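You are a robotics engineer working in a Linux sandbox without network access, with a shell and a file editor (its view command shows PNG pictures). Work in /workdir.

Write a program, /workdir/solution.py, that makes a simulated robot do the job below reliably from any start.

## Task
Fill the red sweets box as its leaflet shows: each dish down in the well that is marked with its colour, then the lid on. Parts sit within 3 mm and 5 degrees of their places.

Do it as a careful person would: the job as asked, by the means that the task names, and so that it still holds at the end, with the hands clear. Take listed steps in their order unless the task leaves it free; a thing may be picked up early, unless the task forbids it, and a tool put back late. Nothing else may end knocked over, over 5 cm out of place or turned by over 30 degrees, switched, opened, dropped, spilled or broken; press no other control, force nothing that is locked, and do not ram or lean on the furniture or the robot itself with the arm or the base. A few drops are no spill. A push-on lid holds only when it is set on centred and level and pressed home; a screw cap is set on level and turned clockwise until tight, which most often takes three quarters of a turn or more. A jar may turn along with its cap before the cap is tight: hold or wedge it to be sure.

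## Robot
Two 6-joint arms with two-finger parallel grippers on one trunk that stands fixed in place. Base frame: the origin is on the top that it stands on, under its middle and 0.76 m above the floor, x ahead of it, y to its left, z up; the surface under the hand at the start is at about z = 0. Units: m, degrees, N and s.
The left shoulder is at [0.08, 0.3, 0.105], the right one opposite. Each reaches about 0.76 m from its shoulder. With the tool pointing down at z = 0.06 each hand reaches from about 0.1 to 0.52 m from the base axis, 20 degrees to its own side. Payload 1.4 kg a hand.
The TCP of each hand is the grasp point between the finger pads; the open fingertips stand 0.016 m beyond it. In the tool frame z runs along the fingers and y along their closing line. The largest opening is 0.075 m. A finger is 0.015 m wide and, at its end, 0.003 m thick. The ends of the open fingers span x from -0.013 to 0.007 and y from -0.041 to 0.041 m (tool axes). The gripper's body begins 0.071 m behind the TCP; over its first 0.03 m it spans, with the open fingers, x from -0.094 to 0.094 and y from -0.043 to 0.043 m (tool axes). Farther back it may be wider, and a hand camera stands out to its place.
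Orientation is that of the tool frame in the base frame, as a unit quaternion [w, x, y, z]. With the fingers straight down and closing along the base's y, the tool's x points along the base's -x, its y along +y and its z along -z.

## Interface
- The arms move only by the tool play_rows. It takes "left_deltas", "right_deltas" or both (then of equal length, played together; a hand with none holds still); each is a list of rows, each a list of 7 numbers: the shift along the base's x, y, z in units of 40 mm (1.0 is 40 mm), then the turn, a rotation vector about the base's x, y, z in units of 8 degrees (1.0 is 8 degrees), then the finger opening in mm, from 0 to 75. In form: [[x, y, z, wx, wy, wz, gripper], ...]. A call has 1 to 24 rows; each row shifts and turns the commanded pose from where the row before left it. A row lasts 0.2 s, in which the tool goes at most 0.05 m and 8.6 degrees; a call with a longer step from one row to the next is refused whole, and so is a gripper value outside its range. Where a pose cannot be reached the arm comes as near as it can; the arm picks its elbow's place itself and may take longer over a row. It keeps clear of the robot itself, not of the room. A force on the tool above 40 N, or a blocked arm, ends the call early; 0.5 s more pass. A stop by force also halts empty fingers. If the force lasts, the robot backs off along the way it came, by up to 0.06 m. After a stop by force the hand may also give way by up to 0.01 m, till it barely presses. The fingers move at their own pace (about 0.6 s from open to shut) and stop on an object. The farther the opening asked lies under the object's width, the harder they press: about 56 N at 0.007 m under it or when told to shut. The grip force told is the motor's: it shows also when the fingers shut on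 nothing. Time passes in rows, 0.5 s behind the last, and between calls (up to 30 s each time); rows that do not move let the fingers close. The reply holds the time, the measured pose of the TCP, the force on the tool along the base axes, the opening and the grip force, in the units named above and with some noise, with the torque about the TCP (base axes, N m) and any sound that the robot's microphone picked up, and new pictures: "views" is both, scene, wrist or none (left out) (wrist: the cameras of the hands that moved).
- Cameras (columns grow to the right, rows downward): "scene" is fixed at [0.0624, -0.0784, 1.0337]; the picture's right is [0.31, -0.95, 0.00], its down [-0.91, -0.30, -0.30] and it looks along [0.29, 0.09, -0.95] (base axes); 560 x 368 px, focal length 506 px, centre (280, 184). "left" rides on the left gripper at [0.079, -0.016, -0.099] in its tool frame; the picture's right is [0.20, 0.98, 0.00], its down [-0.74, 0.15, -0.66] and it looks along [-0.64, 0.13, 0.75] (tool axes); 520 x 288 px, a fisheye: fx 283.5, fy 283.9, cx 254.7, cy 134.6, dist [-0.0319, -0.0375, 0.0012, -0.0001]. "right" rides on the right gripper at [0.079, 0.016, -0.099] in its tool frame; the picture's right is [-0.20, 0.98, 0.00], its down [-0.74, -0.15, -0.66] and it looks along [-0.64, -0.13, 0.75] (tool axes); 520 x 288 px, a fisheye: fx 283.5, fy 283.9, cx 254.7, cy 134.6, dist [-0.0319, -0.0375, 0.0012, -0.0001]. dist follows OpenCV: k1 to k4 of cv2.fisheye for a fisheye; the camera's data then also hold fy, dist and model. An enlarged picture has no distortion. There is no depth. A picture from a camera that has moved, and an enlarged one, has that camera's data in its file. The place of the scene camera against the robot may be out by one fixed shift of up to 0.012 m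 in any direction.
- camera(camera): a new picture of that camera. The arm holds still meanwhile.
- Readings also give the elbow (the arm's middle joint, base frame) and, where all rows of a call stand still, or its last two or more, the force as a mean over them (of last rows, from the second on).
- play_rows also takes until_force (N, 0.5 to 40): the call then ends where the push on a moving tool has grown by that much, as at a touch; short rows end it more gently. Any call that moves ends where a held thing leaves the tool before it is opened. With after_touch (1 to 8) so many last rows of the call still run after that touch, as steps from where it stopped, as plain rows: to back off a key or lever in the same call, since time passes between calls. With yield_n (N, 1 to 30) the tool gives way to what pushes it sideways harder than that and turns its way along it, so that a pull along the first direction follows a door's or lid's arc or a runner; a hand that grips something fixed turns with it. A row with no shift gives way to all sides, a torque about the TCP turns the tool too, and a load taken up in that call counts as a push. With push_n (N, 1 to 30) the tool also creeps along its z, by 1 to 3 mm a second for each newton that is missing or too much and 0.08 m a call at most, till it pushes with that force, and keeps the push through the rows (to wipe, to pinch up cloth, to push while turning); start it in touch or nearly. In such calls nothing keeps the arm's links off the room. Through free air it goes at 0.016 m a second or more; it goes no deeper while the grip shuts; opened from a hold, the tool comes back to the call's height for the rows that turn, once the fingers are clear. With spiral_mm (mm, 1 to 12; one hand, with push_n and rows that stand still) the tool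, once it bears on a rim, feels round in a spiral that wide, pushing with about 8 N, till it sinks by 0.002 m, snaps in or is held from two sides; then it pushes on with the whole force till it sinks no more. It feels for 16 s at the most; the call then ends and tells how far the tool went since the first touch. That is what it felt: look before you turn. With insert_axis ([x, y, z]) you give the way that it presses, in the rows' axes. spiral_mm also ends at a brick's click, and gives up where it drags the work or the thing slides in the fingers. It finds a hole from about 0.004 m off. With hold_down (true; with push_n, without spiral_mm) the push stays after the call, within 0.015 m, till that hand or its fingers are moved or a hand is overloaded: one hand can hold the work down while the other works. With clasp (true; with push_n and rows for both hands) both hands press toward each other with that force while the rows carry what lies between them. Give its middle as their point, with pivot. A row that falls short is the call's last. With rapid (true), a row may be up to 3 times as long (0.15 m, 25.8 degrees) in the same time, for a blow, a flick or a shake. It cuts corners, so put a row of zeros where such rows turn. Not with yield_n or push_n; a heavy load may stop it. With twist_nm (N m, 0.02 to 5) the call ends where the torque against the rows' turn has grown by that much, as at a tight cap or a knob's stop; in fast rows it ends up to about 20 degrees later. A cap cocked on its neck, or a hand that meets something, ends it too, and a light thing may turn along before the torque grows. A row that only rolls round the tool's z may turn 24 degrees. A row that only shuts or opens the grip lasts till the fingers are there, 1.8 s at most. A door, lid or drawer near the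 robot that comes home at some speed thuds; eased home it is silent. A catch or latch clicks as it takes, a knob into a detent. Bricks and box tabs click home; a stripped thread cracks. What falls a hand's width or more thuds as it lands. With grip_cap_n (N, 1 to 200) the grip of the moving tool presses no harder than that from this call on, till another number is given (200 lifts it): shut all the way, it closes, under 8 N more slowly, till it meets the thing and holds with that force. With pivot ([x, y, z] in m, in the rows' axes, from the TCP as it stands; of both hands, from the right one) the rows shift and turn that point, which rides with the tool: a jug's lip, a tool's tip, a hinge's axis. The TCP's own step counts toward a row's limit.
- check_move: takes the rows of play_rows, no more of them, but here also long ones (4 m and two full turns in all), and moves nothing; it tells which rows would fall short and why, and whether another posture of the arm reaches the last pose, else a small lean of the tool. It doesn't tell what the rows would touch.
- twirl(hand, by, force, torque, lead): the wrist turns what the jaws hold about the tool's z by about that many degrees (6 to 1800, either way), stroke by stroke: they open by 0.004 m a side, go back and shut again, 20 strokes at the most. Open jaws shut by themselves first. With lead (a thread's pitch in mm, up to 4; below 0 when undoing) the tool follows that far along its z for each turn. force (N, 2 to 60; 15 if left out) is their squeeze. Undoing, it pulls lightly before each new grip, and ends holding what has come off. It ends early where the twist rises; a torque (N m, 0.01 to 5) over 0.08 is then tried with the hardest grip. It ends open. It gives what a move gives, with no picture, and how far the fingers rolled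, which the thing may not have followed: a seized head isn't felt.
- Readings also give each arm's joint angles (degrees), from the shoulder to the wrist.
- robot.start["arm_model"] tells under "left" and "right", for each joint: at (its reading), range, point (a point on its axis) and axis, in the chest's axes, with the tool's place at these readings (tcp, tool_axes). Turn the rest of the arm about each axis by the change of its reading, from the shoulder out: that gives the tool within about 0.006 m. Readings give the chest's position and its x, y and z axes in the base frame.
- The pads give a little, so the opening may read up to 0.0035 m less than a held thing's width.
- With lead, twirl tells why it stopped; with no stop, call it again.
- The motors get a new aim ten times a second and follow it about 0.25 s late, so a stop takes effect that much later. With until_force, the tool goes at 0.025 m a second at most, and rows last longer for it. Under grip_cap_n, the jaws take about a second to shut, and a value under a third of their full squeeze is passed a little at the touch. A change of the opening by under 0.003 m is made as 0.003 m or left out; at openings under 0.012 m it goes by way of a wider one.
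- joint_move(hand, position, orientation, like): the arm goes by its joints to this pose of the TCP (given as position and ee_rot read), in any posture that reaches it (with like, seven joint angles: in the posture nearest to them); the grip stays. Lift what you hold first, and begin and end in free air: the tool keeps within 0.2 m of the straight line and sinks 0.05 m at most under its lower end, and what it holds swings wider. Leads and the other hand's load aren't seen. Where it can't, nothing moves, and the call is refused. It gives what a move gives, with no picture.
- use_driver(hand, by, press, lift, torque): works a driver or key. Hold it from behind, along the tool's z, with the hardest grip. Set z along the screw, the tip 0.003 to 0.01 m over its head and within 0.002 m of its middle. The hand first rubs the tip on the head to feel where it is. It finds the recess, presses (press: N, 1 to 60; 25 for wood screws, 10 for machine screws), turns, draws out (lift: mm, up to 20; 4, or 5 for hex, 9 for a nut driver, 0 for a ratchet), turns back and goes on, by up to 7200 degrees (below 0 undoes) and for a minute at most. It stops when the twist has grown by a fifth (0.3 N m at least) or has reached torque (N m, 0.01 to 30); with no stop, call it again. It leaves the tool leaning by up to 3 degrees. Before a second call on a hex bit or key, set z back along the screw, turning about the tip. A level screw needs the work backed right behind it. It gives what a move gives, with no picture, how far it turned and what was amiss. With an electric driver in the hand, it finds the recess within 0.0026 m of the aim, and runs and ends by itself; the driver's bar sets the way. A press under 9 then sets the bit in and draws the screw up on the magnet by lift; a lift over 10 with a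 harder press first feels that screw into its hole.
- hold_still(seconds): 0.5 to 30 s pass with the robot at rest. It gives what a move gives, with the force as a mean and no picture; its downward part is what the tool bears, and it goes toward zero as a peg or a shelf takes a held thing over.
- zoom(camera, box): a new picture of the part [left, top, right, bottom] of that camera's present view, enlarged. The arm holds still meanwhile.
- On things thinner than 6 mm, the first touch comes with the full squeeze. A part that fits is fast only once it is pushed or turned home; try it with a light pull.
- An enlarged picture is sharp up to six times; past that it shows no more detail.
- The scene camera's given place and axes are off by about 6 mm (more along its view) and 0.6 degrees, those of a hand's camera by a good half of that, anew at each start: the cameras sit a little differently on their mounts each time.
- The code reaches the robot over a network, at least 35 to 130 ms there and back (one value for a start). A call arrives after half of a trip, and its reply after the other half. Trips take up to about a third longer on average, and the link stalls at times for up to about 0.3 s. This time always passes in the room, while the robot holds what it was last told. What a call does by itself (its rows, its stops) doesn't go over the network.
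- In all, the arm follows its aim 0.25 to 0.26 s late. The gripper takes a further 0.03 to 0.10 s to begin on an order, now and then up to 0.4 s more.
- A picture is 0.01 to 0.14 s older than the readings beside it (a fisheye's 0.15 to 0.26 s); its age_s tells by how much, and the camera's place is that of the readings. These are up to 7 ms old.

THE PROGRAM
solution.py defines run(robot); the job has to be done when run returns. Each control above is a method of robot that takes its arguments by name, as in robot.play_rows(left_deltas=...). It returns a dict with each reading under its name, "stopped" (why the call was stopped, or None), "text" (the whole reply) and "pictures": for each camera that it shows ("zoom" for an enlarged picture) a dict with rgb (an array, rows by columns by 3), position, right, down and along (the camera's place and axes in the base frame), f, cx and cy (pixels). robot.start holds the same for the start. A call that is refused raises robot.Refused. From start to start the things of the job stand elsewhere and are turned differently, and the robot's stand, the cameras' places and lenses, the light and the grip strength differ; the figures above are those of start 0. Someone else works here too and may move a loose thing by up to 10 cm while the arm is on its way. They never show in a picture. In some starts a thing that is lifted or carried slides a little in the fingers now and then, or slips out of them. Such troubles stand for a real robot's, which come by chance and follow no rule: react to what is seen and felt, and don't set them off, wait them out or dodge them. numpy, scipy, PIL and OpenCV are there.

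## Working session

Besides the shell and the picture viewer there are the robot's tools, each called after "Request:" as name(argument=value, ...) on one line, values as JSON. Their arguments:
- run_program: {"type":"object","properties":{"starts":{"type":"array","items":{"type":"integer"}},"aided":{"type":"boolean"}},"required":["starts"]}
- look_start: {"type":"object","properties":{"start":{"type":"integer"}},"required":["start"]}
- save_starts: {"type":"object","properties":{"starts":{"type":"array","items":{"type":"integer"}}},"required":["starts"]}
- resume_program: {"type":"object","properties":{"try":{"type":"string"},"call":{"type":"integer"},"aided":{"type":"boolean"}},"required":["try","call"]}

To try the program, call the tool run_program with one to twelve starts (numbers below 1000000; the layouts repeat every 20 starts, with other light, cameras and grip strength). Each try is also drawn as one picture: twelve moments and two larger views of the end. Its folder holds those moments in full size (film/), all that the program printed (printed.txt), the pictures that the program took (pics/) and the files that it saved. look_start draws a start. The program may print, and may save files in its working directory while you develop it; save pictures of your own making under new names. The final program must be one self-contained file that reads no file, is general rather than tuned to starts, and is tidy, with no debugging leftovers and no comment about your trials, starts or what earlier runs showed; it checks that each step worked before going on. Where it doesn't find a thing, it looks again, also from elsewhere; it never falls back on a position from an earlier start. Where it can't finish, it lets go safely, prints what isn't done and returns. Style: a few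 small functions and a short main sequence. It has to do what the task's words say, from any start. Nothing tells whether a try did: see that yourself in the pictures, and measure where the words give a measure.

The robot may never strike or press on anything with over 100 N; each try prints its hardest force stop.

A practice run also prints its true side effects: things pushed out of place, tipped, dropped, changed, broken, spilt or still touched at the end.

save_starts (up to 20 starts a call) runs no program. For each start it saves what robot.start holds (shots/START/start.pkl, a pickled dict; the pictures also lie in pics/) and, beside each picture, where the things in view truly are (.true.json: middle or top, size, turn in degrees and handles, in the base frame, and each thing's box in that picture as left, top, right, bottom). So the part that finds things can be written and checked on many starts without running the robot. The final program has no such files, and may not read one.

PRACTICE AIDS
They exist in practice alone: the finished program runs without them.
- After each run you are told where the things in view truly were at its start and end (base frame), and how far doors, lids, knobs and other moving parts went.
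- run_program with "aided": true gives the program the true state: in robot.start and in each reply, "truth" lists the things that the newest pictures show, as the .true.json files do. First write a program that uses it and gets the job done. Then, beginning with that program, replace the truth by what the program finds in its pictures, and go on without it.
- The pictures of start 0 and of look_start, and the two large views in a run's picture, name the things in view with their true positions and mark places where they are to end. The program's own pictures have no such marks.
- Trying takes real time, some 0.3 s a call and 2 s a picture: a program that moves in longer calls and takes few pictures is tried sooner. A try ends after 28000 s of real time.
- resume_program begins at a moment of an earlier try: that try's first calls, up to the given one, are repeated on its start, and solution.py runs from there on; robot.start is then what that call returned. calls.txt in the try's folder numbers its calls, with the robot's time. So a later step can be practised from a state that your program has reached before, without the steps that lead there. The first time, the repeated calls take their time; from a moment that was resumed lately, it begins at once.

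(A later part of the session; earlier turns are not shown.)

```bash
cd /workdir; f(){ sed 's/^ *//' | sed 's/shares.*REL/REL/; s/ F \[/ F[/; s/  */ /g' | cut -c1-${1:-210}; }; grep -E "study_box|survey" runs/022_start140/log.txt | f 300; awk '/> bring white/{f=1} f' runs/022_start140/log.txt | f 220 | head -22; echo; grep -B34 "SETBACK steer the hand does not" runs/022_start156/log.txt | grep -v "sight orange" | f 170
```

```text
[13 10s] < survey box(351.2,-12.8,0.0 yaw -1.5 tilt 0.0,0.0) red(427.1,187.1,0.0 yaw -0.8 tilt 0.0,0.0) white(174.0,167.6,0.0 yaw -2.4 tilt 0.0,0.0) orange(339.5,188.9,0.0 yaw 6.3 tilt 0.0,0.0) green(178.4,295.9,0.0 yaw 66.6 tilt 0.0,0.0) yellow(405.5,321.9,0.0 yaw 8.2 tilt 0.0,0.0) brown(300.6,358.
[13 10s] > study_box right
[16 28s] < study_box (None, array([-2.2, 2.4, 0. ]), -5.0, array([ 75.8, 18. , -96.5]), array([0., 0., 0.]), [60, 0, 180, 120, -60, -120, 0])
[16 28s] > study_box left
[21 42s] < study_box (None, array([3. , 4.8, 0. ]), -5.1, array([ 76.7, -15.4, -98.2]), array([0., 0., 0.]), [60, 0, 180, 120, -60, -120, 0])
[47 66s] > bring white
[48 71s] left 24 rows d [-190.6 411.3 45.8] [ 0.4 2.2 89.4] -> [191.6 448.9 143.9] F[1.2, 0.5, 0.2] gap 0.0655 
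[49 73s] left 5 rows d [-71.9 2. 0. ] [ 0.6 0.2 11.7] -> [119.6 451. 143. ] F[0.2, 0.8, -0.1] gap 0.0655 
[50 73s] < plan right direct=True grasp yaw 90 lean -20 goal (64.3,0.0,12.0 yaw 0.0 tilt 0.0,0.0)
[51 78s] right 24 rows d [ 35.6 330.8 -15. ] [-2.4 -8.1 88.6] -> [ 155.6 -117.5 128.4] F[-0.6, -1.1, -1.3] gap 0.0701 
[52 82s] right 15 rows d [ 15.3 232.6 -34.2] [ 7.7 -7.8 67.6] -> [172.3 114.6 96.2] F[0.5, -0.1, 0.2] gap 0.0701 
[53 82s] sight white True (176.6,186.3,1.9 yaw -3.7 tilt -0.6,0.3) shares 0.65 0.88 0.82 0.80 0.88 
[54 88s] right 24 rows d [ 73.9 -355.1 48.8] [ -7.9 12.6 -107.5] -> [ 245.3 -238.5 143.5] F[1.4, 0.7, 1.4] gap 0.0701 
[55 91s] right 15 rows d [-126.2 -209.5 0. ] [ 2.5 3.2 -48.7] -> [ 119.5 -448.8 142.2] F[0.5, -1.9, 1.0] gap 0.0701 
[56 91s] < plan left direct=True grasp yaw -90 lean -10 goal (64.3,0.0,12.0 yaw 0.0 tilt 0.0,0.0)
[57 97s] left 24 rows d [ 93.7 -279.1 -12.9] [ 2. -7.8 -156. ] -> [213.8 170.4 131.5] F[0.5, -0.3, 0.2] gap 0.0703 
[58 98s] left 3 rows d [-36.2 20.1 -22. ] [-0.3 -0.4 -7.4] -> [176.5 191.4 108.2] F[0.6, -1.4, 0.4] gap 0.0703 
[59 98s] sight white True (172.4,156.5,0.9 yaw -2.6 tilt -0.3,-0.4) shares 0.74 1.00 0.81 0.74 0.99 
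[60 104s] left 24 rows d [-24.9 286.4 36.9] [ -0.1 8.1 147.6] -> [152.4 477. 144. ] F[-1.1, -0.4, -0.5] gap 0.0703 
[61 105s] left 4 rows d [-31.6 -27.8 0. ] [-1.6 -0. 14.7] -> [119.1 449.9 143.3] F[0.9, 0.9, -0.1] gap 0.0703 
[62 105s] < plan right direct=True grasp yaw 90 lean -20 goal (64.3,0.0,12.0 yaw 0.0 tilt 0.0,0.0)
[63 111s] right 24 rows d [ 35.1 329.6 -12.2] [-2.3 -7.6 88.5] -> [ 153.7 -122.4 132. ] F[-0.7, -2.4, -1.2] gap 0.0701 
[64 114s] right 15 rows d [ 15.2 231.8 -33.1] [ 7.4 -7.8 67.5] -> [169.9 111.8 99.9] F[0.0, 0.4, 0.2] gap 0.0701 
[65 114s] sight white True (176.3,186.8,2.2 yaw -3.7 tilt -0.5,0.2) shares 0.62 0.88 0.81 0.88 0.63 
[66 120s] right 24 rows d [ 75. -346.3 45.1] [ -7.4 12.4 -106.6] -> [ 245.2 -231.5 143.4] F[1.9, -0.6, 0.9] gap 0.0701 
[67 124s] right 16 rows d [-124.9 -215.5 0. ] [ 2.5 3. -49.5] -> [ 120. -453.2 142.7] F[0.4, -0.7, 0.9] gap 0.0701 
[68 124s] < plan left direct=True grasp yaw -90 lean -10 goal (64.3,0.0,12.0 yaw 0.0 tilt 0.0,0.0)

[181 272s] < watch_load reset (369.3,222.0,68.1 yaw -2.8 tilt 1.1,-0.2)
[181 272s] > lower_into_box 
[182 277s] left 24 rows d [ -71.5 -194.7 2.1] [ -0.3 -4. -162.1] -> [301.3 23.1 106.9] F[0.9, -2.2, -0.1] gap 0.0551 
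[183 278s] left 3 rows d [ -6.5 -17.7 0. ] [ -0. -0.5 -14.7] -> [294.6 4.3 106.7] F[0.5, -0.5, -0.1] gap 0.0551 
[184 278s] < watch_load reset (295.8,4.2,72.2 yaw -179.1 tilt -1.0,-0.3)
[184 278s] sight box True (351.7,-4.0,1.4 yaw 0.1 tilt 0.2,-0.5) REL (-9.0,-8.5,59.3 yaw 0.7 tilt -0.9,-0.7) 
[185 280s] left 1 rows d [-9.4 -8.1 -1.4] [-0.8 -0.7 -0.7] -> [283.2 -3.3 105.2] F[0.2, -0.1, -1.0] gap 0.0551 
[185 280s] > steer 
[186 280s] sight box True (351.1,-4.2,2.2 yaw 0.2 tilt 0.0,-0.6) REL (1.6,-0.7,56.8 yaw -0.2 tilt -0.8,-0.6) 
[187 281s] left 1 rows d [ 1.5 -0.2 -20.9] [-0.8 -0.6 0.2] -> [285.1 -3.4 84.6] F[1.0, -1.3, -1.0] gap 0.0551 {'until_force': 15} 
[188 281s] sight box True (352.5,-3.5,2.1 yaw 0.3 tilt 0.1,-0.6) REL (1.0,0.5,35.7 yaw -0.1 tilt -0.2,0.1) 
[188 281s] > steer 
[189 281s] sight box True (352.5,-3.5,2.1 yaw 0.3 tilt 0.1,-0.6) REL (1.0,0.6,35.3 yaw -0.1 tilt -0.3,0.1) 
[190 283s] left 1 rows d [ 1.3 0.8 -20.3] [-0.3 0.1 0.1] -> [287. -0.6 63.4] F[1.5, -1.5, -0.4] gap 0.0551 {'until_force': 15} 
[191 283s] sight box True (351.6,-3.5,2.3 yaw 0.4 tilt 0.1,-0.5) REL (-1.5,-2.0,13.7 yaw 0.1 tilt 0.2,0.2) 
[192 284s] left 1 rows d [-1.4 -2.1 1.3] [ 0.2 0.2 -0.1] -> [285.9 -2. 64.8] F[0.2, 0.9, -0.4] gap 0.0551 
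[193 284s] sight box True (350.4,-4.9,2.3 yaw 0.1 tilt 0.3,-0.6) REL (-1.6,-1.9,15.2 yaw 0.0 tilt -0.1,0.0) 
[194 285s] left 1 rows d [-1.6 -1.9 -0.2] [-0.1 0. -0. ] -> [285.3 -2.7 64.7] F[-1.0, 1.3, -0.3] gap 0.0551 
[195 285s] sight box True (349.8,-5.4,1.8 yaw 0.0 tilt 0.2,-0.3) REL (-1.6,-1.8,15.2 yaw 0.0 tilt -0.4,0.4) 
[196 286s] left 1 rows d [-1.3 -1.6 -0.3] [-0.4 0.4 -0.1] -> [284.6 -3.2 64.6] F[1.6, 1.1, 0.5] gap 0.0551 
[197 286s] sight box True (349.4,-5.7,2.0 yaw 0.1 tilt 0.2,-0.4) REL (-1.4,-1.7,15.0 yaw 0.3 tilt -0.4,0.5) 
[198 287s] left 1 rows d [-1.1 -1.4 -0.1] [-0.4 0.5 -0.3] -> [284.6 -3.3 64.9] F[1.8, -1.2, -0.9] gap 0.0551 
[199 287s] sight box True (349.3,-5.9,2.0 yaw 0.0 tilt 0.1,-0.2) REL (-1.3,-1.7,15.1 yaw 0.2 tilt -0.6,0.6) 
[200 288s] left 1 rows d [-1. -1.3 -0.1] [-0.6 0.6 -0.3] -> [284.5 -3.3 64.3] F[2.0, 0.1, 0.7] gap 0.0551 
[201 288s] sight box True (349.0,-6.0,1.9 yaw -0.0 tilt 0.1,-0.2) REL (-1.4,-1.7,14.7 yaw 0.3 tilt -0.4,0.4) 
[202 289s] left 1 rows d [-1.2 -1.5 0.3] [-0.4 0.4 -0.3] -> [284.6 -3.7 64.3] F[0.8, 3.8, -1.8] gap 0.0551 
[203 289s] sight box True (348.9,-6.6,1.8 yaw -0.1 tilt 0.0,-0.2) REL (-1.4,-1.7,14.8 yaw 0.3 tilt -0.4,0.0) 
[204 290s] left 1 rows d [-1.4 -1.4 0.2] [-0.4 0. -0.3] -> [284.4 -3.7 64.6] F[4.3, 2.7, -1.2] gap 0.0551 
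[204 290s] ! SETBACK steer the hand does not get to its place
```

```bash
cd /workdir; wc -l dev/sol.py; sed -n 1,480p dev/sol.py
```

```text
945 dev/sol.py
"""Fills the sweets box: each dish into the well of its colour, then the lid.

The scene camera finds the parts. A hand's camera guides each grip and, seeing the held part and the box in one
picture, steers the part into its place. Poses are 4 x 4 matrices, lengths are in metres and angles in degrees.
"""
from collections import namedtuple
from contextlib import suppress
from copy import copy
from itertools import product

import cv2
import numpy as np
from numpy.linalg import inv, norm
from scipy.optimize import linear_sum_assignment
from scipy.spatial import ConvexHull
from scipy.spatial.transform import Rotation

MM = 0.001


class Setback(Exception):
    """A step did not work."""


def require(condition, trouble):
    if not condition:
        raise Setback(trouble)


# ---------------------------------------------------------------- geometry

def frame(shift=(0, 0, 0), turn=(0, 0, 0)):
    """A pose from a shift and a rotation vector."""
    pose = np.eye(4)
    pose[:3, :3] = Rotation.from_rotvec(turn, degrees=True).as_matrix()
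    pose[:3, 3] = shift
    return pose


def spot(x=0.0, y=0.0, z=0.0, yaw=0.0):
    return frame((x, y, z), (0, 0, yaw))


def carried(pose, points):
    return points @ pose[:3, :3].T + pose[:3, 3]


def turn_of(pose):
    return Rotation.from_matrix(pose[:3, :3]).as_rotvec(degrees=True)


def tilt_of(pose):
    return np.degrees(np.arccos(np.clip(pose[2, 2], -1, 1)))


def between(a, b, share):
    step = inv(a) @ b
    return a @ frame(share * step[:3, 3], share * turn_of(step))


def levelled(pose, z=0.0):
    return spot(*pose[:2, 3], z, np.degrees(np.arctan2(pose[1, 0] - pose[0, 1], pose[0, 0] + pose[1, 1])))


def apart(a, b):
    """How far two poses lie apart, with a degree counted as a millimetre."""
    return np.hypot(norm(a[:3, 3] - b[:3, 3]), MM * norm(turn_of(inv(a) @ b)))


def solid(points):
    """The planes that bound the points' convex hull."""
    return np.unique(ConvexHull(points).equations.round(6), axis=0)


def prism(outline, bottom, top):
    return solid([(x, y, z) for x, y in outline for z in (bottom, top)])


# ---------------------------------------------------------------- the parts

WHITE, GOLD, DARK = range(3)            # the channels in which edges are sought
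STRETCH = 0.004                         # an edge is felt this far to both sides of each of its points
RIM, FOOT = 0.0026, 0.003               # the width of a dish's rim, the height of its foot
CAP = 0.003                             # the height of the gold on the box's walls
FLOOR, WALL = 0.012, 0.022              # the heights of the box's floor and walls
WELL = 0.0643                           # from the box's middle to an outer well's

# edges: what it is known by; screens: solids that hide what lies behind; grip: the height and width to hold it at.
Shape = namedtuple("Shape", "outline height symmetry edges screens grip", defaults=((), None))


def hexagon(apothem):
    angles = np.radians(np.arange(30, 391, 60))
    return np.c_[np.cos(angles), np.sin(angles)] * apothem / np.cos(np.pi / 6)


def trapezoid(inset):
    """The outline of an outer dish; its long side faces +x."""
    x = 0.028 - inset
    long, short = 0.0345 + np.array([x, -x]) * np.tan(np.pi / 6) - inset / np.cos(np.pi / 6)
    return np.array([(x, -long), (x, long), (-x, short), (-x, -short), (x, -long)])


def edges(paths, top, channel, drop=0.0):
    """Points on level paths that have a face on their left which is bright in the channel.

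    Each row: x, y, z, the way out of the face (x, y), how far its bright side reaches down, the channel.
    """
    rows = []
    for a, b in (side for path in paths for side in zip(path, path[1:])):
        length = norm(b - a)
        for run in np.linspace(STRETCH, length - STRETCH, int(length / STRETCH) - 1):
            rows.append([*(a + (b - a) * run / length), top, (b - a)[1] / length, (a - b)[0] / length, drop, channel])
    return np.array(rows)


def dish(outline, height, symmetry, heap):
    """outline(inset) gives the dish's outline; heap is how far the sweets stand above its rim."""
    lines = [edges([outline(0)], height, WHITE), edges([outline(RIM)[::-1]], height, WHITE, 0.002), edges([outline(0)], FOOT, WHITE)]
    screens = [prism(outline(1.5 * MM), FOOT + 1.5 * MM, height - 1.5 * MM), prism(outline(0.009), height / 2, height + heap - MM)]
    return Shape(outline(0), height, symmetry, np.vstack(lines), screens, (height - 0.006, 0.056))


def hexagon_ring(inner, outer, bottom, top):
    return [prism([*hexagon(inner)[i:i + 2], *hexagon(outer)[i:i + 2]], bottom, top) for i in range(6)]


DIVIDERS = [side @ spot(yaw=yaw)[:2, :2].T for yaw in range(30, 390, 60)
            for side in np.array([[(0.041, -0.0014), (0.108, -0.0014)], [(0.108, 0.0014), (0.041, 0.0014)]])]
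BOX = Shape(hexagon(0.106), WALL, 60,
            edges([hexagon(0.0968), hexagon(0.0937)[::-1], hexagon(0.0346), hexagon(0.0292)[::-1], *DIVIDERS], WALL, GOLD, CAP),
            [prism(hexagon(0.095), 0, WALL - CAP)])
OUTER_DISH = dish(trapezoid, 0.030, 360, 0.001)
MIDDLE_DISH = dish(lambda inset: hexagon(0.028 - inset), 0.046, 60, 0.004)
LID = Shape(hexagon(0.103), 0.055, 60, edges([hexagon(0.103), hexagon(0.0893)[::-1]], 0.055, GOLD),
            [*hexagon_ring(0.0893, 0.103, 0.052, 0.0535), *hexagon_ring(0.099, 0.103, 0, 0.052),
             prism(hexagon(0.012), 0.055, 0.081)], (0.072, 0.022))

# In the leaflet's order: the colours of the sweets and of their well's mark (see View.colour).
COLOURS = {"red": ((0.89, -0.02, -0.15), (1.04, -0.01, 0.00)),
           "white": ((-0.01, -0.02, 0.06), (-0.01, -0.02, 0.13)),
           "orange": ((0.57, 0.69, 0.05), (0.51, 0.82, 0.12)),
           "green": ((-0.33, 0.48, -0.29), (-0.29, 0.47, -0.11)),
           "yellow": ((0.11, 0.83, 0.08), (0.08, 0.84, 0.11)),
           "brown": ((0.32, 0.13, -0.37), (0.37, 0.18, -0.24)),
           "pink": ((0.36, -0.18, 0.02), (0.29, -0.15, 0.10))}
SWEETS, MARKS = np.array(list(COLOURS.values())).swapaxes(0, 1)
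WELLS = [spot(yaw=yaw) @ spot(WELL, 0, FLOOR) for yaw in range(0, 360, 60)] + [spot(z=FLOOR)]


class Part:
    """pose: where it was last seen; seat: its place in the box's frame; rest: where it sits in that frame."""

    def __init__(self, name, shape, seat=None):
        self.name, self.shape, self.seat = name, shape, seat
        self.pose, self.lost, self.rest = spot(), True, None
        self.corners = np.c_[shape.outline, np.zeros(len(shape.outline))]


# ---------------------------------------------------------------- seeing

class View:
    """A picture, the pose of the camera that took it, and the solids (planes, pose) known to be in the way."""

    def __init__(self, picture):
        self.picture, self.screens, self.from_scene = picture, [], False
        self.pose = frame(picture["position"], turn_of(np.array([picture[a] for a in ("right", "down", "along")]).T))
        self.rgb = picture["rgb"].astype(np.float32)
        r, g, b = cv2.split(cv2.GaussianBlur(self.rgb, (0, 0), 0.6))
        self.channels = cv2.merge([np.minimum(g, b), g - b, -r])

    def behind(self, part):
        """The same view with the part in the way."""
        view = copy(self)
        view.screens = [*self.screens, *((planes, part.pose) for planes in part.shape.screens)]
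        return view

    def pixels(self, points):
        x, y, z = np.moveaxis((points - self.pose[:3, 3]) @ self.pose[:3, :3], -1, 0)
        p = self.picture
        if p.get("model") == "fisheye":
            radius = np.hypot(x, y) + 1e-12
            angle = np.minimum(np.arctan2(radius, z), 1.3)
            scale = angle * np.polyval([*p["dist"][::-1], 1], angle ** 2) / radius
        else:
            scale = 1 / np.maximum(z, 1e-3)
        return np.stack([p["f"] * x * scale + p["cx"], p.get("fy", p["f"]) * y * scale + p["cy"]], -1) - 0.5

    def within(self, pixels, border=3):
        return np.all((pixels > border) & (pixels < np.array(self.rgb.shape[1::-1]) - 1 - border), axis=-1)

    def shows(self, points, screens=()):
        """Which of the points lie in the picture and behind no known solid."""
        seen = self.within(self.pixels(points))
        for planes, pose in [*self.screens, *screens]:
            planes = planes @ inv(pose)
            near, far = (p @ planes[:, :3].T + planes[:, 3] - MM for p in (points, self.pose[:3, 3]))
            cross = near / (near - far + 1e-12)
            seen &= np.where(near > far, cross, 0).max(axis=1) >= np.where(near < far, cross, 1).min(axis=1).clip(0, 1)
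        return seen

    def colour(self, points):
        """At the points, against the room's grey: log red/green, log green/blue and half of log red."""
        points = points[self.shows(points)]
        if len(points) < 20:
            return np.full(3, 9.0)
        room = self.rgb[::4, ::4].reshape(-1, 3)
        room = room[(room.max(axis=1) > 80) & (room.max(axis=1) < 235)]
        hue = np.ptp(room, axis=1) / room.max(axis=1)
        grey = np.median(room[hue <= max(0.25, hue.min())], axis=0)
        r, g, b = np.log((np.median(sampled(self.rgb, self.pixels(points)[None])[0], axis=0) + 10) / (grey + 10))
        return np.array([r - g, g - b, r / 2])


def patch(pose, radius):
    return carried(pose, radius * np.mgrid[-1:1:9j, -1:1:9j, 0:1].reshape(3, -1).T)


def sampled(image, pixels):
    return cv2.remap(image, pixels.astype(np.float32), None, cv2.INTER_LINEAR, borderMode=cv2.BORDER_REPLICATE)


def visible_edges(view, shape, pose):
    """The shape's edge points in view, in its frame: places, ways out, channels, whether they face the camera,
    and how far up or down from there the edge may seem to lie (a side that faces the camera can be light or dark)."""
    points, out = shape.edges[:, :3].copy(), np.c_[shape.edges[:, 3:5], np.zeros(len(shape.edges))]
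    facing = np.sum((carried(inv(pose), view.pose[:3, 3]) - points) * out, axis=1) > 0
    vague = np.outer(facing * shape.edges[:, 5] / 2, (0, 0, 1))
    seen = view.shows(carried(pose, points), [(planes, pose) for planes in shape.screens])
    return (a[seen] for a in (points - vague, out, shape.edges[:, 6].astype(int), facing, vague))


def edge_offsets(view, pose, points, out, channel, reach):
    """How far (pixels) the picture's edges lie from the points, along which directions, and pixels a metre."""
    at = view.pixels(carried(pose, points))
    along, outward = (view.pixels(carried(pose, points + STRETCH * d)) - at for d in (np.cross(out, (0, 0, 1)), out))
    scale = np.maximum(norm(along, axis=1), norm(outward, axis=1)) / STRETCH
    across = along[:, ::-1] * (1, -1) / norm(along, axis=1)[:, None]
    across *= np.sign(np.sum(across * outward, axis=1))[:, None]
    spread = np.linspace(-1, 1, 33)
    steps = spread * np.maximum(reach * scale, 2.5)[:, None]
    line = at[:, None] + steps[..., None] * across[:, None]
    falls = [(sampled(view.channels, line + (run * along - 0.75 * across)[:, None])
              - sampled(view.channels, line + (run * along + 0.75 * across)[:, None]))[np.arange(len(at)), :, channel]
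             for run in np.linspace(-0.9, 0.9, 7)]
    fall = np.mean(falls, axis=0) - 0.5 * np.std(falls, axis=0)
    before, middle, after = fall[:, :-2], fall[:, 1:-1], fall[:, 2:]
    worth = (middle >= before) * (middle > after) * (middle > 1.5) * middle * np.exp(-spread[1:-1] ** 2)
    summit = steps[:, 1:-1] + steps[:, 17:18] * (after - before) / np.maximum(4 * middle - 2 * after - 2 * before, 1e-6)
    return np.where(worth.any(axis=1), summit[np.arange(len(at)), worth.argmax(axis=1)], np.nan), across, scale


def fit(view, shape, pose, doubt, reaches=(5, 4, 3, 2, 1.5, 1, 1)):
    """Draws the shape's edges onto those in the picture. Gives the share of edge points that agree, and the pose.

    doubt: how far the first pose may be out along and about its axes; reaches: how far (mm) each round searches.
    """
    first, share = pose, 0.0
    stiffness = np.r_[doubt, 0.3] ** -2.0        # the seventh unknown is how much blur widens bright lines (pixels)
    units = np.r_[[0.1 * MM] * 3, [0.1] * 3]
    nudges = [frame(n[:3], n[3:]) for n in np.diag(units)]
    for reach in reaches:
        points, out, channel, facing, vague = visible_edges(view, shape, pose)
        if len(points) < 16:
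            return 0.0, pose
        offset, across, scale = edge_offsets(view, pose, points, out, channel, reach * MM + vague[:, 2])
        at = view.pixels(carried(pose, points))
        *moves, leeway = [np.sum((view.pixels(carried(pose, moved)) - at) * across, axis=1)
                          for moved in [*(carried(n, points) for n in nudges), points + vague]]
        slope = np.c_[np.transpose(moves) / units, np.ones(len(at))]
        found, offset = np.isfinite(offset), np.nan_to_num(offset)
        drift = np.r_[(inv(first) @ pose)[:3, 3], turn_of(inv(first) @ pose), 0]
        width, step = np.maximum(0.3 * reach * MM * scale, 0.6) + 1.5 * np.abs(leeway), np.zeros(7)
        for _ in range(5):
            weight = 0.3 * found / (width * (1 + ((offset - slope @ step) / width) ** 2)) ** 2
            step = np.linalg.solve(slope.T * weight @ slope + np.diag(stiffness),
                                   slope.T * weight @ offset - stiffness * drift)
        pose = pose @ frame(step[:3], step[3:6])
        agree = found & (np.abs(offset - slope @ step) < 1.3 * width)
        share = agree.sum() / max(np.sum(agree | ~facing), min(0.35 * len(shape.edges), 80))
    return share, pose


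def straight_lines(view, plane, channel, half, cell):
    """The picture laid onto a plane, as a field of edge directions (doubled angles) of 2 * half + 1 cells square."""
    axis = (np.arange(4 * half + 2) - 2 * half - 0.5) * cell / 2
    x, y = np.meshgrid(axis, axis)
    pixels = view.pixels(carried(plane, np.dstack([x, y, 0 * x])))
    grain = np.clip(norm(pixels[2 * half, 2 * half] - pixels[2 * half + 1, 2 * half + 1]), 0.5, 10)
    plan = sampled(cv2.GaussianBlur(view.channels[..., channel], (0, 0), 0.3 * grain), pixels)
    slope = (cv2.Sobel(plan, -1, 1, 0) + 1j * cv2.Sobel(plan, -1, 0, 1)) / 8 * view.within(pixels)
    lines = slope ** 2 / (np.abs(slope) ** 2 + 9)
    lines = np.dstack([lines.real, lines.imag]).astype(np.float32)
    return cv2.GaussianBlur(cv2.resize(lines, None, fx=0.5, fy=0.5, interpolation=cv2.INTER_AREA), (0, 0), 0.8)


def candidates(view, shape, guess, reach, swing, count, cell=0.002):
    """The poses within reach and swing of the guess where the picture has edges like the shape's."""
    half, span = int(norm(shape.edges[:, :2], axis=1).max() / cell) + 2, int(reach / cell)
    swing = min(swing, shape.symmetry / 2)
    yaws = np.linspace(-swing, swing, int(swing * half / 40) + 3)
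    scores = np.zeros((len(yaws), 2 * span + 1, 2 * span + 1), np.float32)
    for top, channel in np.unique(shape.edges[shape.edges[:, 2] > FOOT][:, (2, 6)], axis=0):
        x, y, _, out_x, out_y = shape.edges[shape.edges[:, 2] == top, :5].T
        lines = straight_lines(view, guess @ spot(z=top), int(channel), half + span, cell)
        for score, turn in zip(scores, np.exp(1j * np.radians(yaws))):
            at, way = (x + 1j * y) * turn / cell, ((out_x + 1j * out_y) * turn) ** 2
            stencil = np.zeros((2 * half + 1, 2 * half + 1, 2), np.float32)
            np.add.at(stencil, (np.rint(at.imag).astype(int) + half, np.rint(at.real).astype(int) + half),
                      np.c_[way.real, way.imag])
            score += cv2.matchTemplate(lines, stencil, cv2.TM_CCORR)
    score, which = scores.max(axis=0), scores.argmax(axis=0)
    for _ in range(count):
        row, column = np.unravel_index(score.argmax(), score.shape)
        yield guess @ spot((column - span) * cell, (row - span) * cell, 0, yaws[which[row, column]])
        cv2.circle(score, (int(column), int(row)), 2 + span // 10, float(scores.min()), -1)


def sightings(view, shape, guess, reach, swing, count=4, height=0.005, tilt=2.0):
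    """The poses near the guess at which the shape fits the picture, each behind its share of agreement, best first."""
    doubt = (0.01, 0.01, height, tilt, tilt, 5.0)
    fits = [fit(view, shape, pose, doubt) for pose in candidates(view, shape, guess, reach, swing, count)]
    return sorted(fits, key=lambda f: -f[0])


def sight(view, part, *searches, least=0.68):
    """Looks for the part where it should be, then by each search (see sightings). Notes where it is, if it is seen."""
    best, enough = fit(view, part.shape, part.pose, (0.005, 0.005, 0.005, 3, 3, 3)), 0.85
    for search in searches:
        if best[0] < enough:
            best, enough = max(best, sightings(view, part.shape, part.pose, *search)[0], key=lambda f: f[0]), least
    if best[0] > least:
        part.pose = best[1]
    return best[0] > least


def rim_agreement(view, shape, pose):
    """The share of a dish's rim that agrees with the picture: on its weakest side, and along its inner edge."""
    points, out, channel, facing, vague = visible_edges(view, shape, pose)
    offset, _, scale = edge_offsets(view, pose, points, out, channel, MM + vague[:, 2])
    agree, sides = np.abs(offset) < 0.7 + vague[:, 2] * scale, solid(shape.outline)
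    side = (points[:, :2] @ sides[:, :2].T + sides[:, 2]).argmax(axis=1)
    counted, inner = (agree | ~facing) & (points[:, 2] > FOOT), np.sum(points * out, axis=1) < 0
    shares = [np.sum(agree & these) / max(np.sum(these), 4) for these in (*(counted & (side == i) for i in range(len(sides))), inner)]
    return min(shares[:-1]), shares[-1]


def is_it(view, part, share, pose):
    """Whether a fit shows this very part. A dish needs its whole white rim and sweets of its colour."""
    if part.name not in COLOURS or share < 0.7:
        return share > 0.85
    rim = part.shape.edges[part.shape.edges[:, 5] > 0]
    tint = norm(view.colour(carried(pose, rim[:, :3] - np.c_[rim[:, 3:5], 0 * rim[:, 0]] * RIM / 2))[:2])
    misses = view.colour(patch(pose @ spot(z=part.shape.height - 0.003), 0.015)) - SWEETS
    misses[:, 2] *= np.where(misses[:, 2] < 0, 0.4, 1)      # it may lie in shade
    misses = norm(misses, axis=1)
    weakest, inner = rim_agreement(view, part.shape, pose)
    return (tint < (0.2 if part.name == "white" else 0.4) and misses.min() < 0.5
            and list(COLOURS)[misses.argmin()] == part.name and weakest > 0.58 and inner > 0.75)


# ---------------------------------------------------------------- the arms

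DOWN = frame(turn=(0, 180, 0))
PAD = np.array([-0.004, 0, 0.008])      # the middle of the finger pads, in the tool frame
CLEAR = 0.07                            # the height at which a dish passes over everything but the lid's knob
# Shifts along the arm and outward swings of the fingers that may bring a pose into reach, the slightest first.
EASINGS = np.array([frame((shift, 0, 0), (0, -swing, 0)) for shift, swing in sorted(
    product(np.arange(-12, 6) / 100, range(0, 50, 2)), key=lambda e: 100 * abs(e[0]) + e[1])])
FINGER = solid(MM * np.array([(5, 0, 14), (-6, 0, 14), (-33, 0, -20), (-33, 0, -60), (20, 0, -60), (5, 3, 14), (-6, 3, 14),
                              (10, 12, -20), (-20, 12, -20), (15, 25, -60), (-25, 25, -60)]))
# The open fingers' outlines as the left camera sees them: y, and a path of (x, z), in the tool frame (mm).
FINGER_LINES = [(37.5, [(-2.9, 13.7), (-29.6, -24.5)]), (43, [(26.2, -52.4), (11.3, -20.8), (-2.4, 26.0)]),
                (-37.5, [(4.9, 14.2), (-6.1, 13.9), (-32.7, -19.1)]), (-43, [(12.5, -29.2), (8.5, -15.8), (2.1, 18.5)])]


class Hand:
    """One arm. Its pose is the reading, corrected by what its camera has shown of the table's slope and height.

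    load: the pose of the part that it holds, in the tool frame; looks: over how many pictures that is the mean.
    """

    def __init__(self, robot, name, side):
        self.robot, self.name, self.side = robot, name, side
        self.base, self.skew, self.sag = np.array([0.06, 0.3 * side]), np.zeros(3), 0.0
        self.opening, self.load, self.looks, self.pitch_end = 75.0, None, 0, 88.0
        self.note(robot.start)
        self.camera = inv(self.pose) @ View(robot.start["pictures"][name]).pose

    def note(self, reply):
        turn = Rotation.from_quat(np.roll(reply[f"{self.name}_ee_rot"], -1)).as_rotvec(degrees=True)
        self.pose = self.corrected(frame(reply[f"{self.name}_position"], turn))
        self.gap = reply[f"{self.name}_opening"]

    def bearing(self, points):
        return np.arctan2(points[..., 1] - self.base[1], points[..., 0] - self.base[0])

    def corrected(self, poses, way=1):
        """True poses from readings, or the other way (-1). The skew turns along with the arm."""
        slope = (self.skew[0] + 1j * self.skew[1]) * np.exp(1j * self.bearing(poses[..., :3, 3])).ravel()
        turn = Rotation.from_rotvec(way * np.c_[slope.real, slope.imag, 0 * slope.real]).as_matrix()
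        poses = poses.copy()
        poses[..., :3, :3] = turn.reshape(poses[..., :3, :3].shape) @ poses[..., :3, :3]
        poses[..., 2, 3] += way * self.sag
        return poses

    def level(self, seen):
        """Corrects the hand's pose by a thing that stands on the table. Gives the thing's corrected pose."""
        reading, relative = self.corrected(self.pose, -1), inv(self.pose) @ seen
        self.skew += np.cross(seen[:3, 2], (0, 0, 1)) @ spot(yaw=np.degrees(self.bearing(reading[:3, 3])))[:3, :3]
        self.sag -= (self.corrected(reading) @ relative)[2, 3]
        self.pose = self.corrected(reading)
        return self.pose @ relative

    def joints(self, poses):
        """The arm's bearing, the elbow's bend, the wrist's pitch and the roll at these tool poses."""
        x, y, z, tcp = np.moveaxis(self.corrected(poses, -1)[..., :3, :], -1, 0)
        wrist = tcp - 0.044 * x - 0.1663 * z
        bearing = self.bearing(wrist)
        x_out, y_out, z_out = (a[..., 0] * np.cos(bearing) + a[..., 1] * np.sin(bearing) for a in (x, y, z))
        pitch = np.arctan2(z_out, z[..., 2]) % (2 * np.pi)
        out = norm(wrist[..., :2] - self.base, axis=-1) - 0.02 - 0.074 * np.sin(pitch)
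        up = wrist[..., 2] - 0.105 - 0.074 * np.cos(pitch)
        bend = np.arccos(np.clip((out ** 2 + up ** 2 - 0.264 ** 2 - 0.2522 ** 2) / (2 * 0.264 * 0.2522), -1, 1))
        forearm = np.arctan2(out, up) - np.arctan2(0.2522 * np.sin(bend), 0.264 + 0.2522 * np.cos(bend)) + bend + 0.24
        roll = np.arctan2(*(a_out * np.cos(pitch) - a[..., 2] * np.sin(pitch) for a, a_out in ((y, y_out), (x, x_out))))
        return np.degrees([bearing, bend, pitch - forearm, roll])

    def slack(self, poses):
        """What the joint nearest to its end has to spare at these tool poses."""
        _, bend, pitch, roll = self.joints(poses)
        return np.min([(bend - 15) / 3, self.pitch_end - pitch, (118 - np.abs(roll)) / 2], axis=0)

    def varied(self, pose, changes):
        """The pose after each of the changes, which are given in the arm's plane."""
        here = spot(*pose[:3, 3], np.degrees(self.bearing(pose[:3, 3])))
        return here @ changes @ inv(here) @ pose

    def raised(self, lift):
        """The pose that much above the present one, or as high as the arm gets with the fingers swung out a little."""
        poses = self.varied(self.pose, np.array([frame((0, 0, z), (0, -swing, 0))
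                                                 for z in np.linspace(max(lift, 0), 0, 12) for swing in (0, 2, 4)]))
        return next((pose for pose in poses if self.slack(pose) > 1), self.pose)

    def eased(self, pose):
        """The nearest pose that is in easy reach and clear of the arm's base."""
        poses = self.varied(pose, spot(max(0.2 - norm(pose[:2, 3] - self.base), 0)) @ EASINGS)
        return poses[np.argmax((self.slack(poses) > 2) & (norm(poses[:, :2, 3] - self.base, axis=1) > 0.195))]

    def route(self, goal, height):
        """Poses that lead up to the height, across clear of the arm's base and the leaflet, and down to the goal."""
        start = self.pose
        spin = (self.joints(goal) - self.joints(start))[[0, 3]].sum()
        lean = turn_of(spot(yaw=-spin) @ goal @ inv(start))
        count = int(max(abs(spin) / 15, norm(goal[:3, 3] - start[:3, 3]) / 0.04)) + 2
        poses = [self.raised(height - start[2, 3])]
        for share in np.linspace(0, 1, count):
            pose = spot(yaw=share * spin) @ frame(turn=share * lean) @ start
            x, y, _ = start[:3, 3] + share * (goal - start)[:3, 3]
            pose[:3, 3] = min(x, 0.43), y, height
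            poses.append(self.eased(pose))
        return [*poses, goal]

    def rows(self, poses, stride, swing):
        rows = []
        for a, b in zip([self.pose, *poses], poses):
            shift, turn = b[:3, 3] - a[:3, 3], turn_of(self.corrected(b, -1) @ inv(self.corrected(a, -1)))
            count = int(max(norm(shift) / stride, norm(turn) / swing)) + 1
            rows += [[*map(float, np.r_[shift / 0.04, turn / 8] / count), self.opening]] * count
        return rows

    def play(self, rows, **limits):
        """Tells whether the rows ran to their end."""
        reply = self.robot.play_rows(**{f"{self.name}_deltas": rows}, views="none", **limits)
        self.note(reply)
        if "joint 4 at its end" in reply["text"]:
            self.pitch_end = np.clip(self.joints(self.pose)[2], 83, self.pitch_end)
        empty = self.gap < 0.008 or "left the tool" in str(reply["stopped"])
        require(self.load is None or not empty, "it slipped out of the fingers")
        return not reply["stopped"]
```

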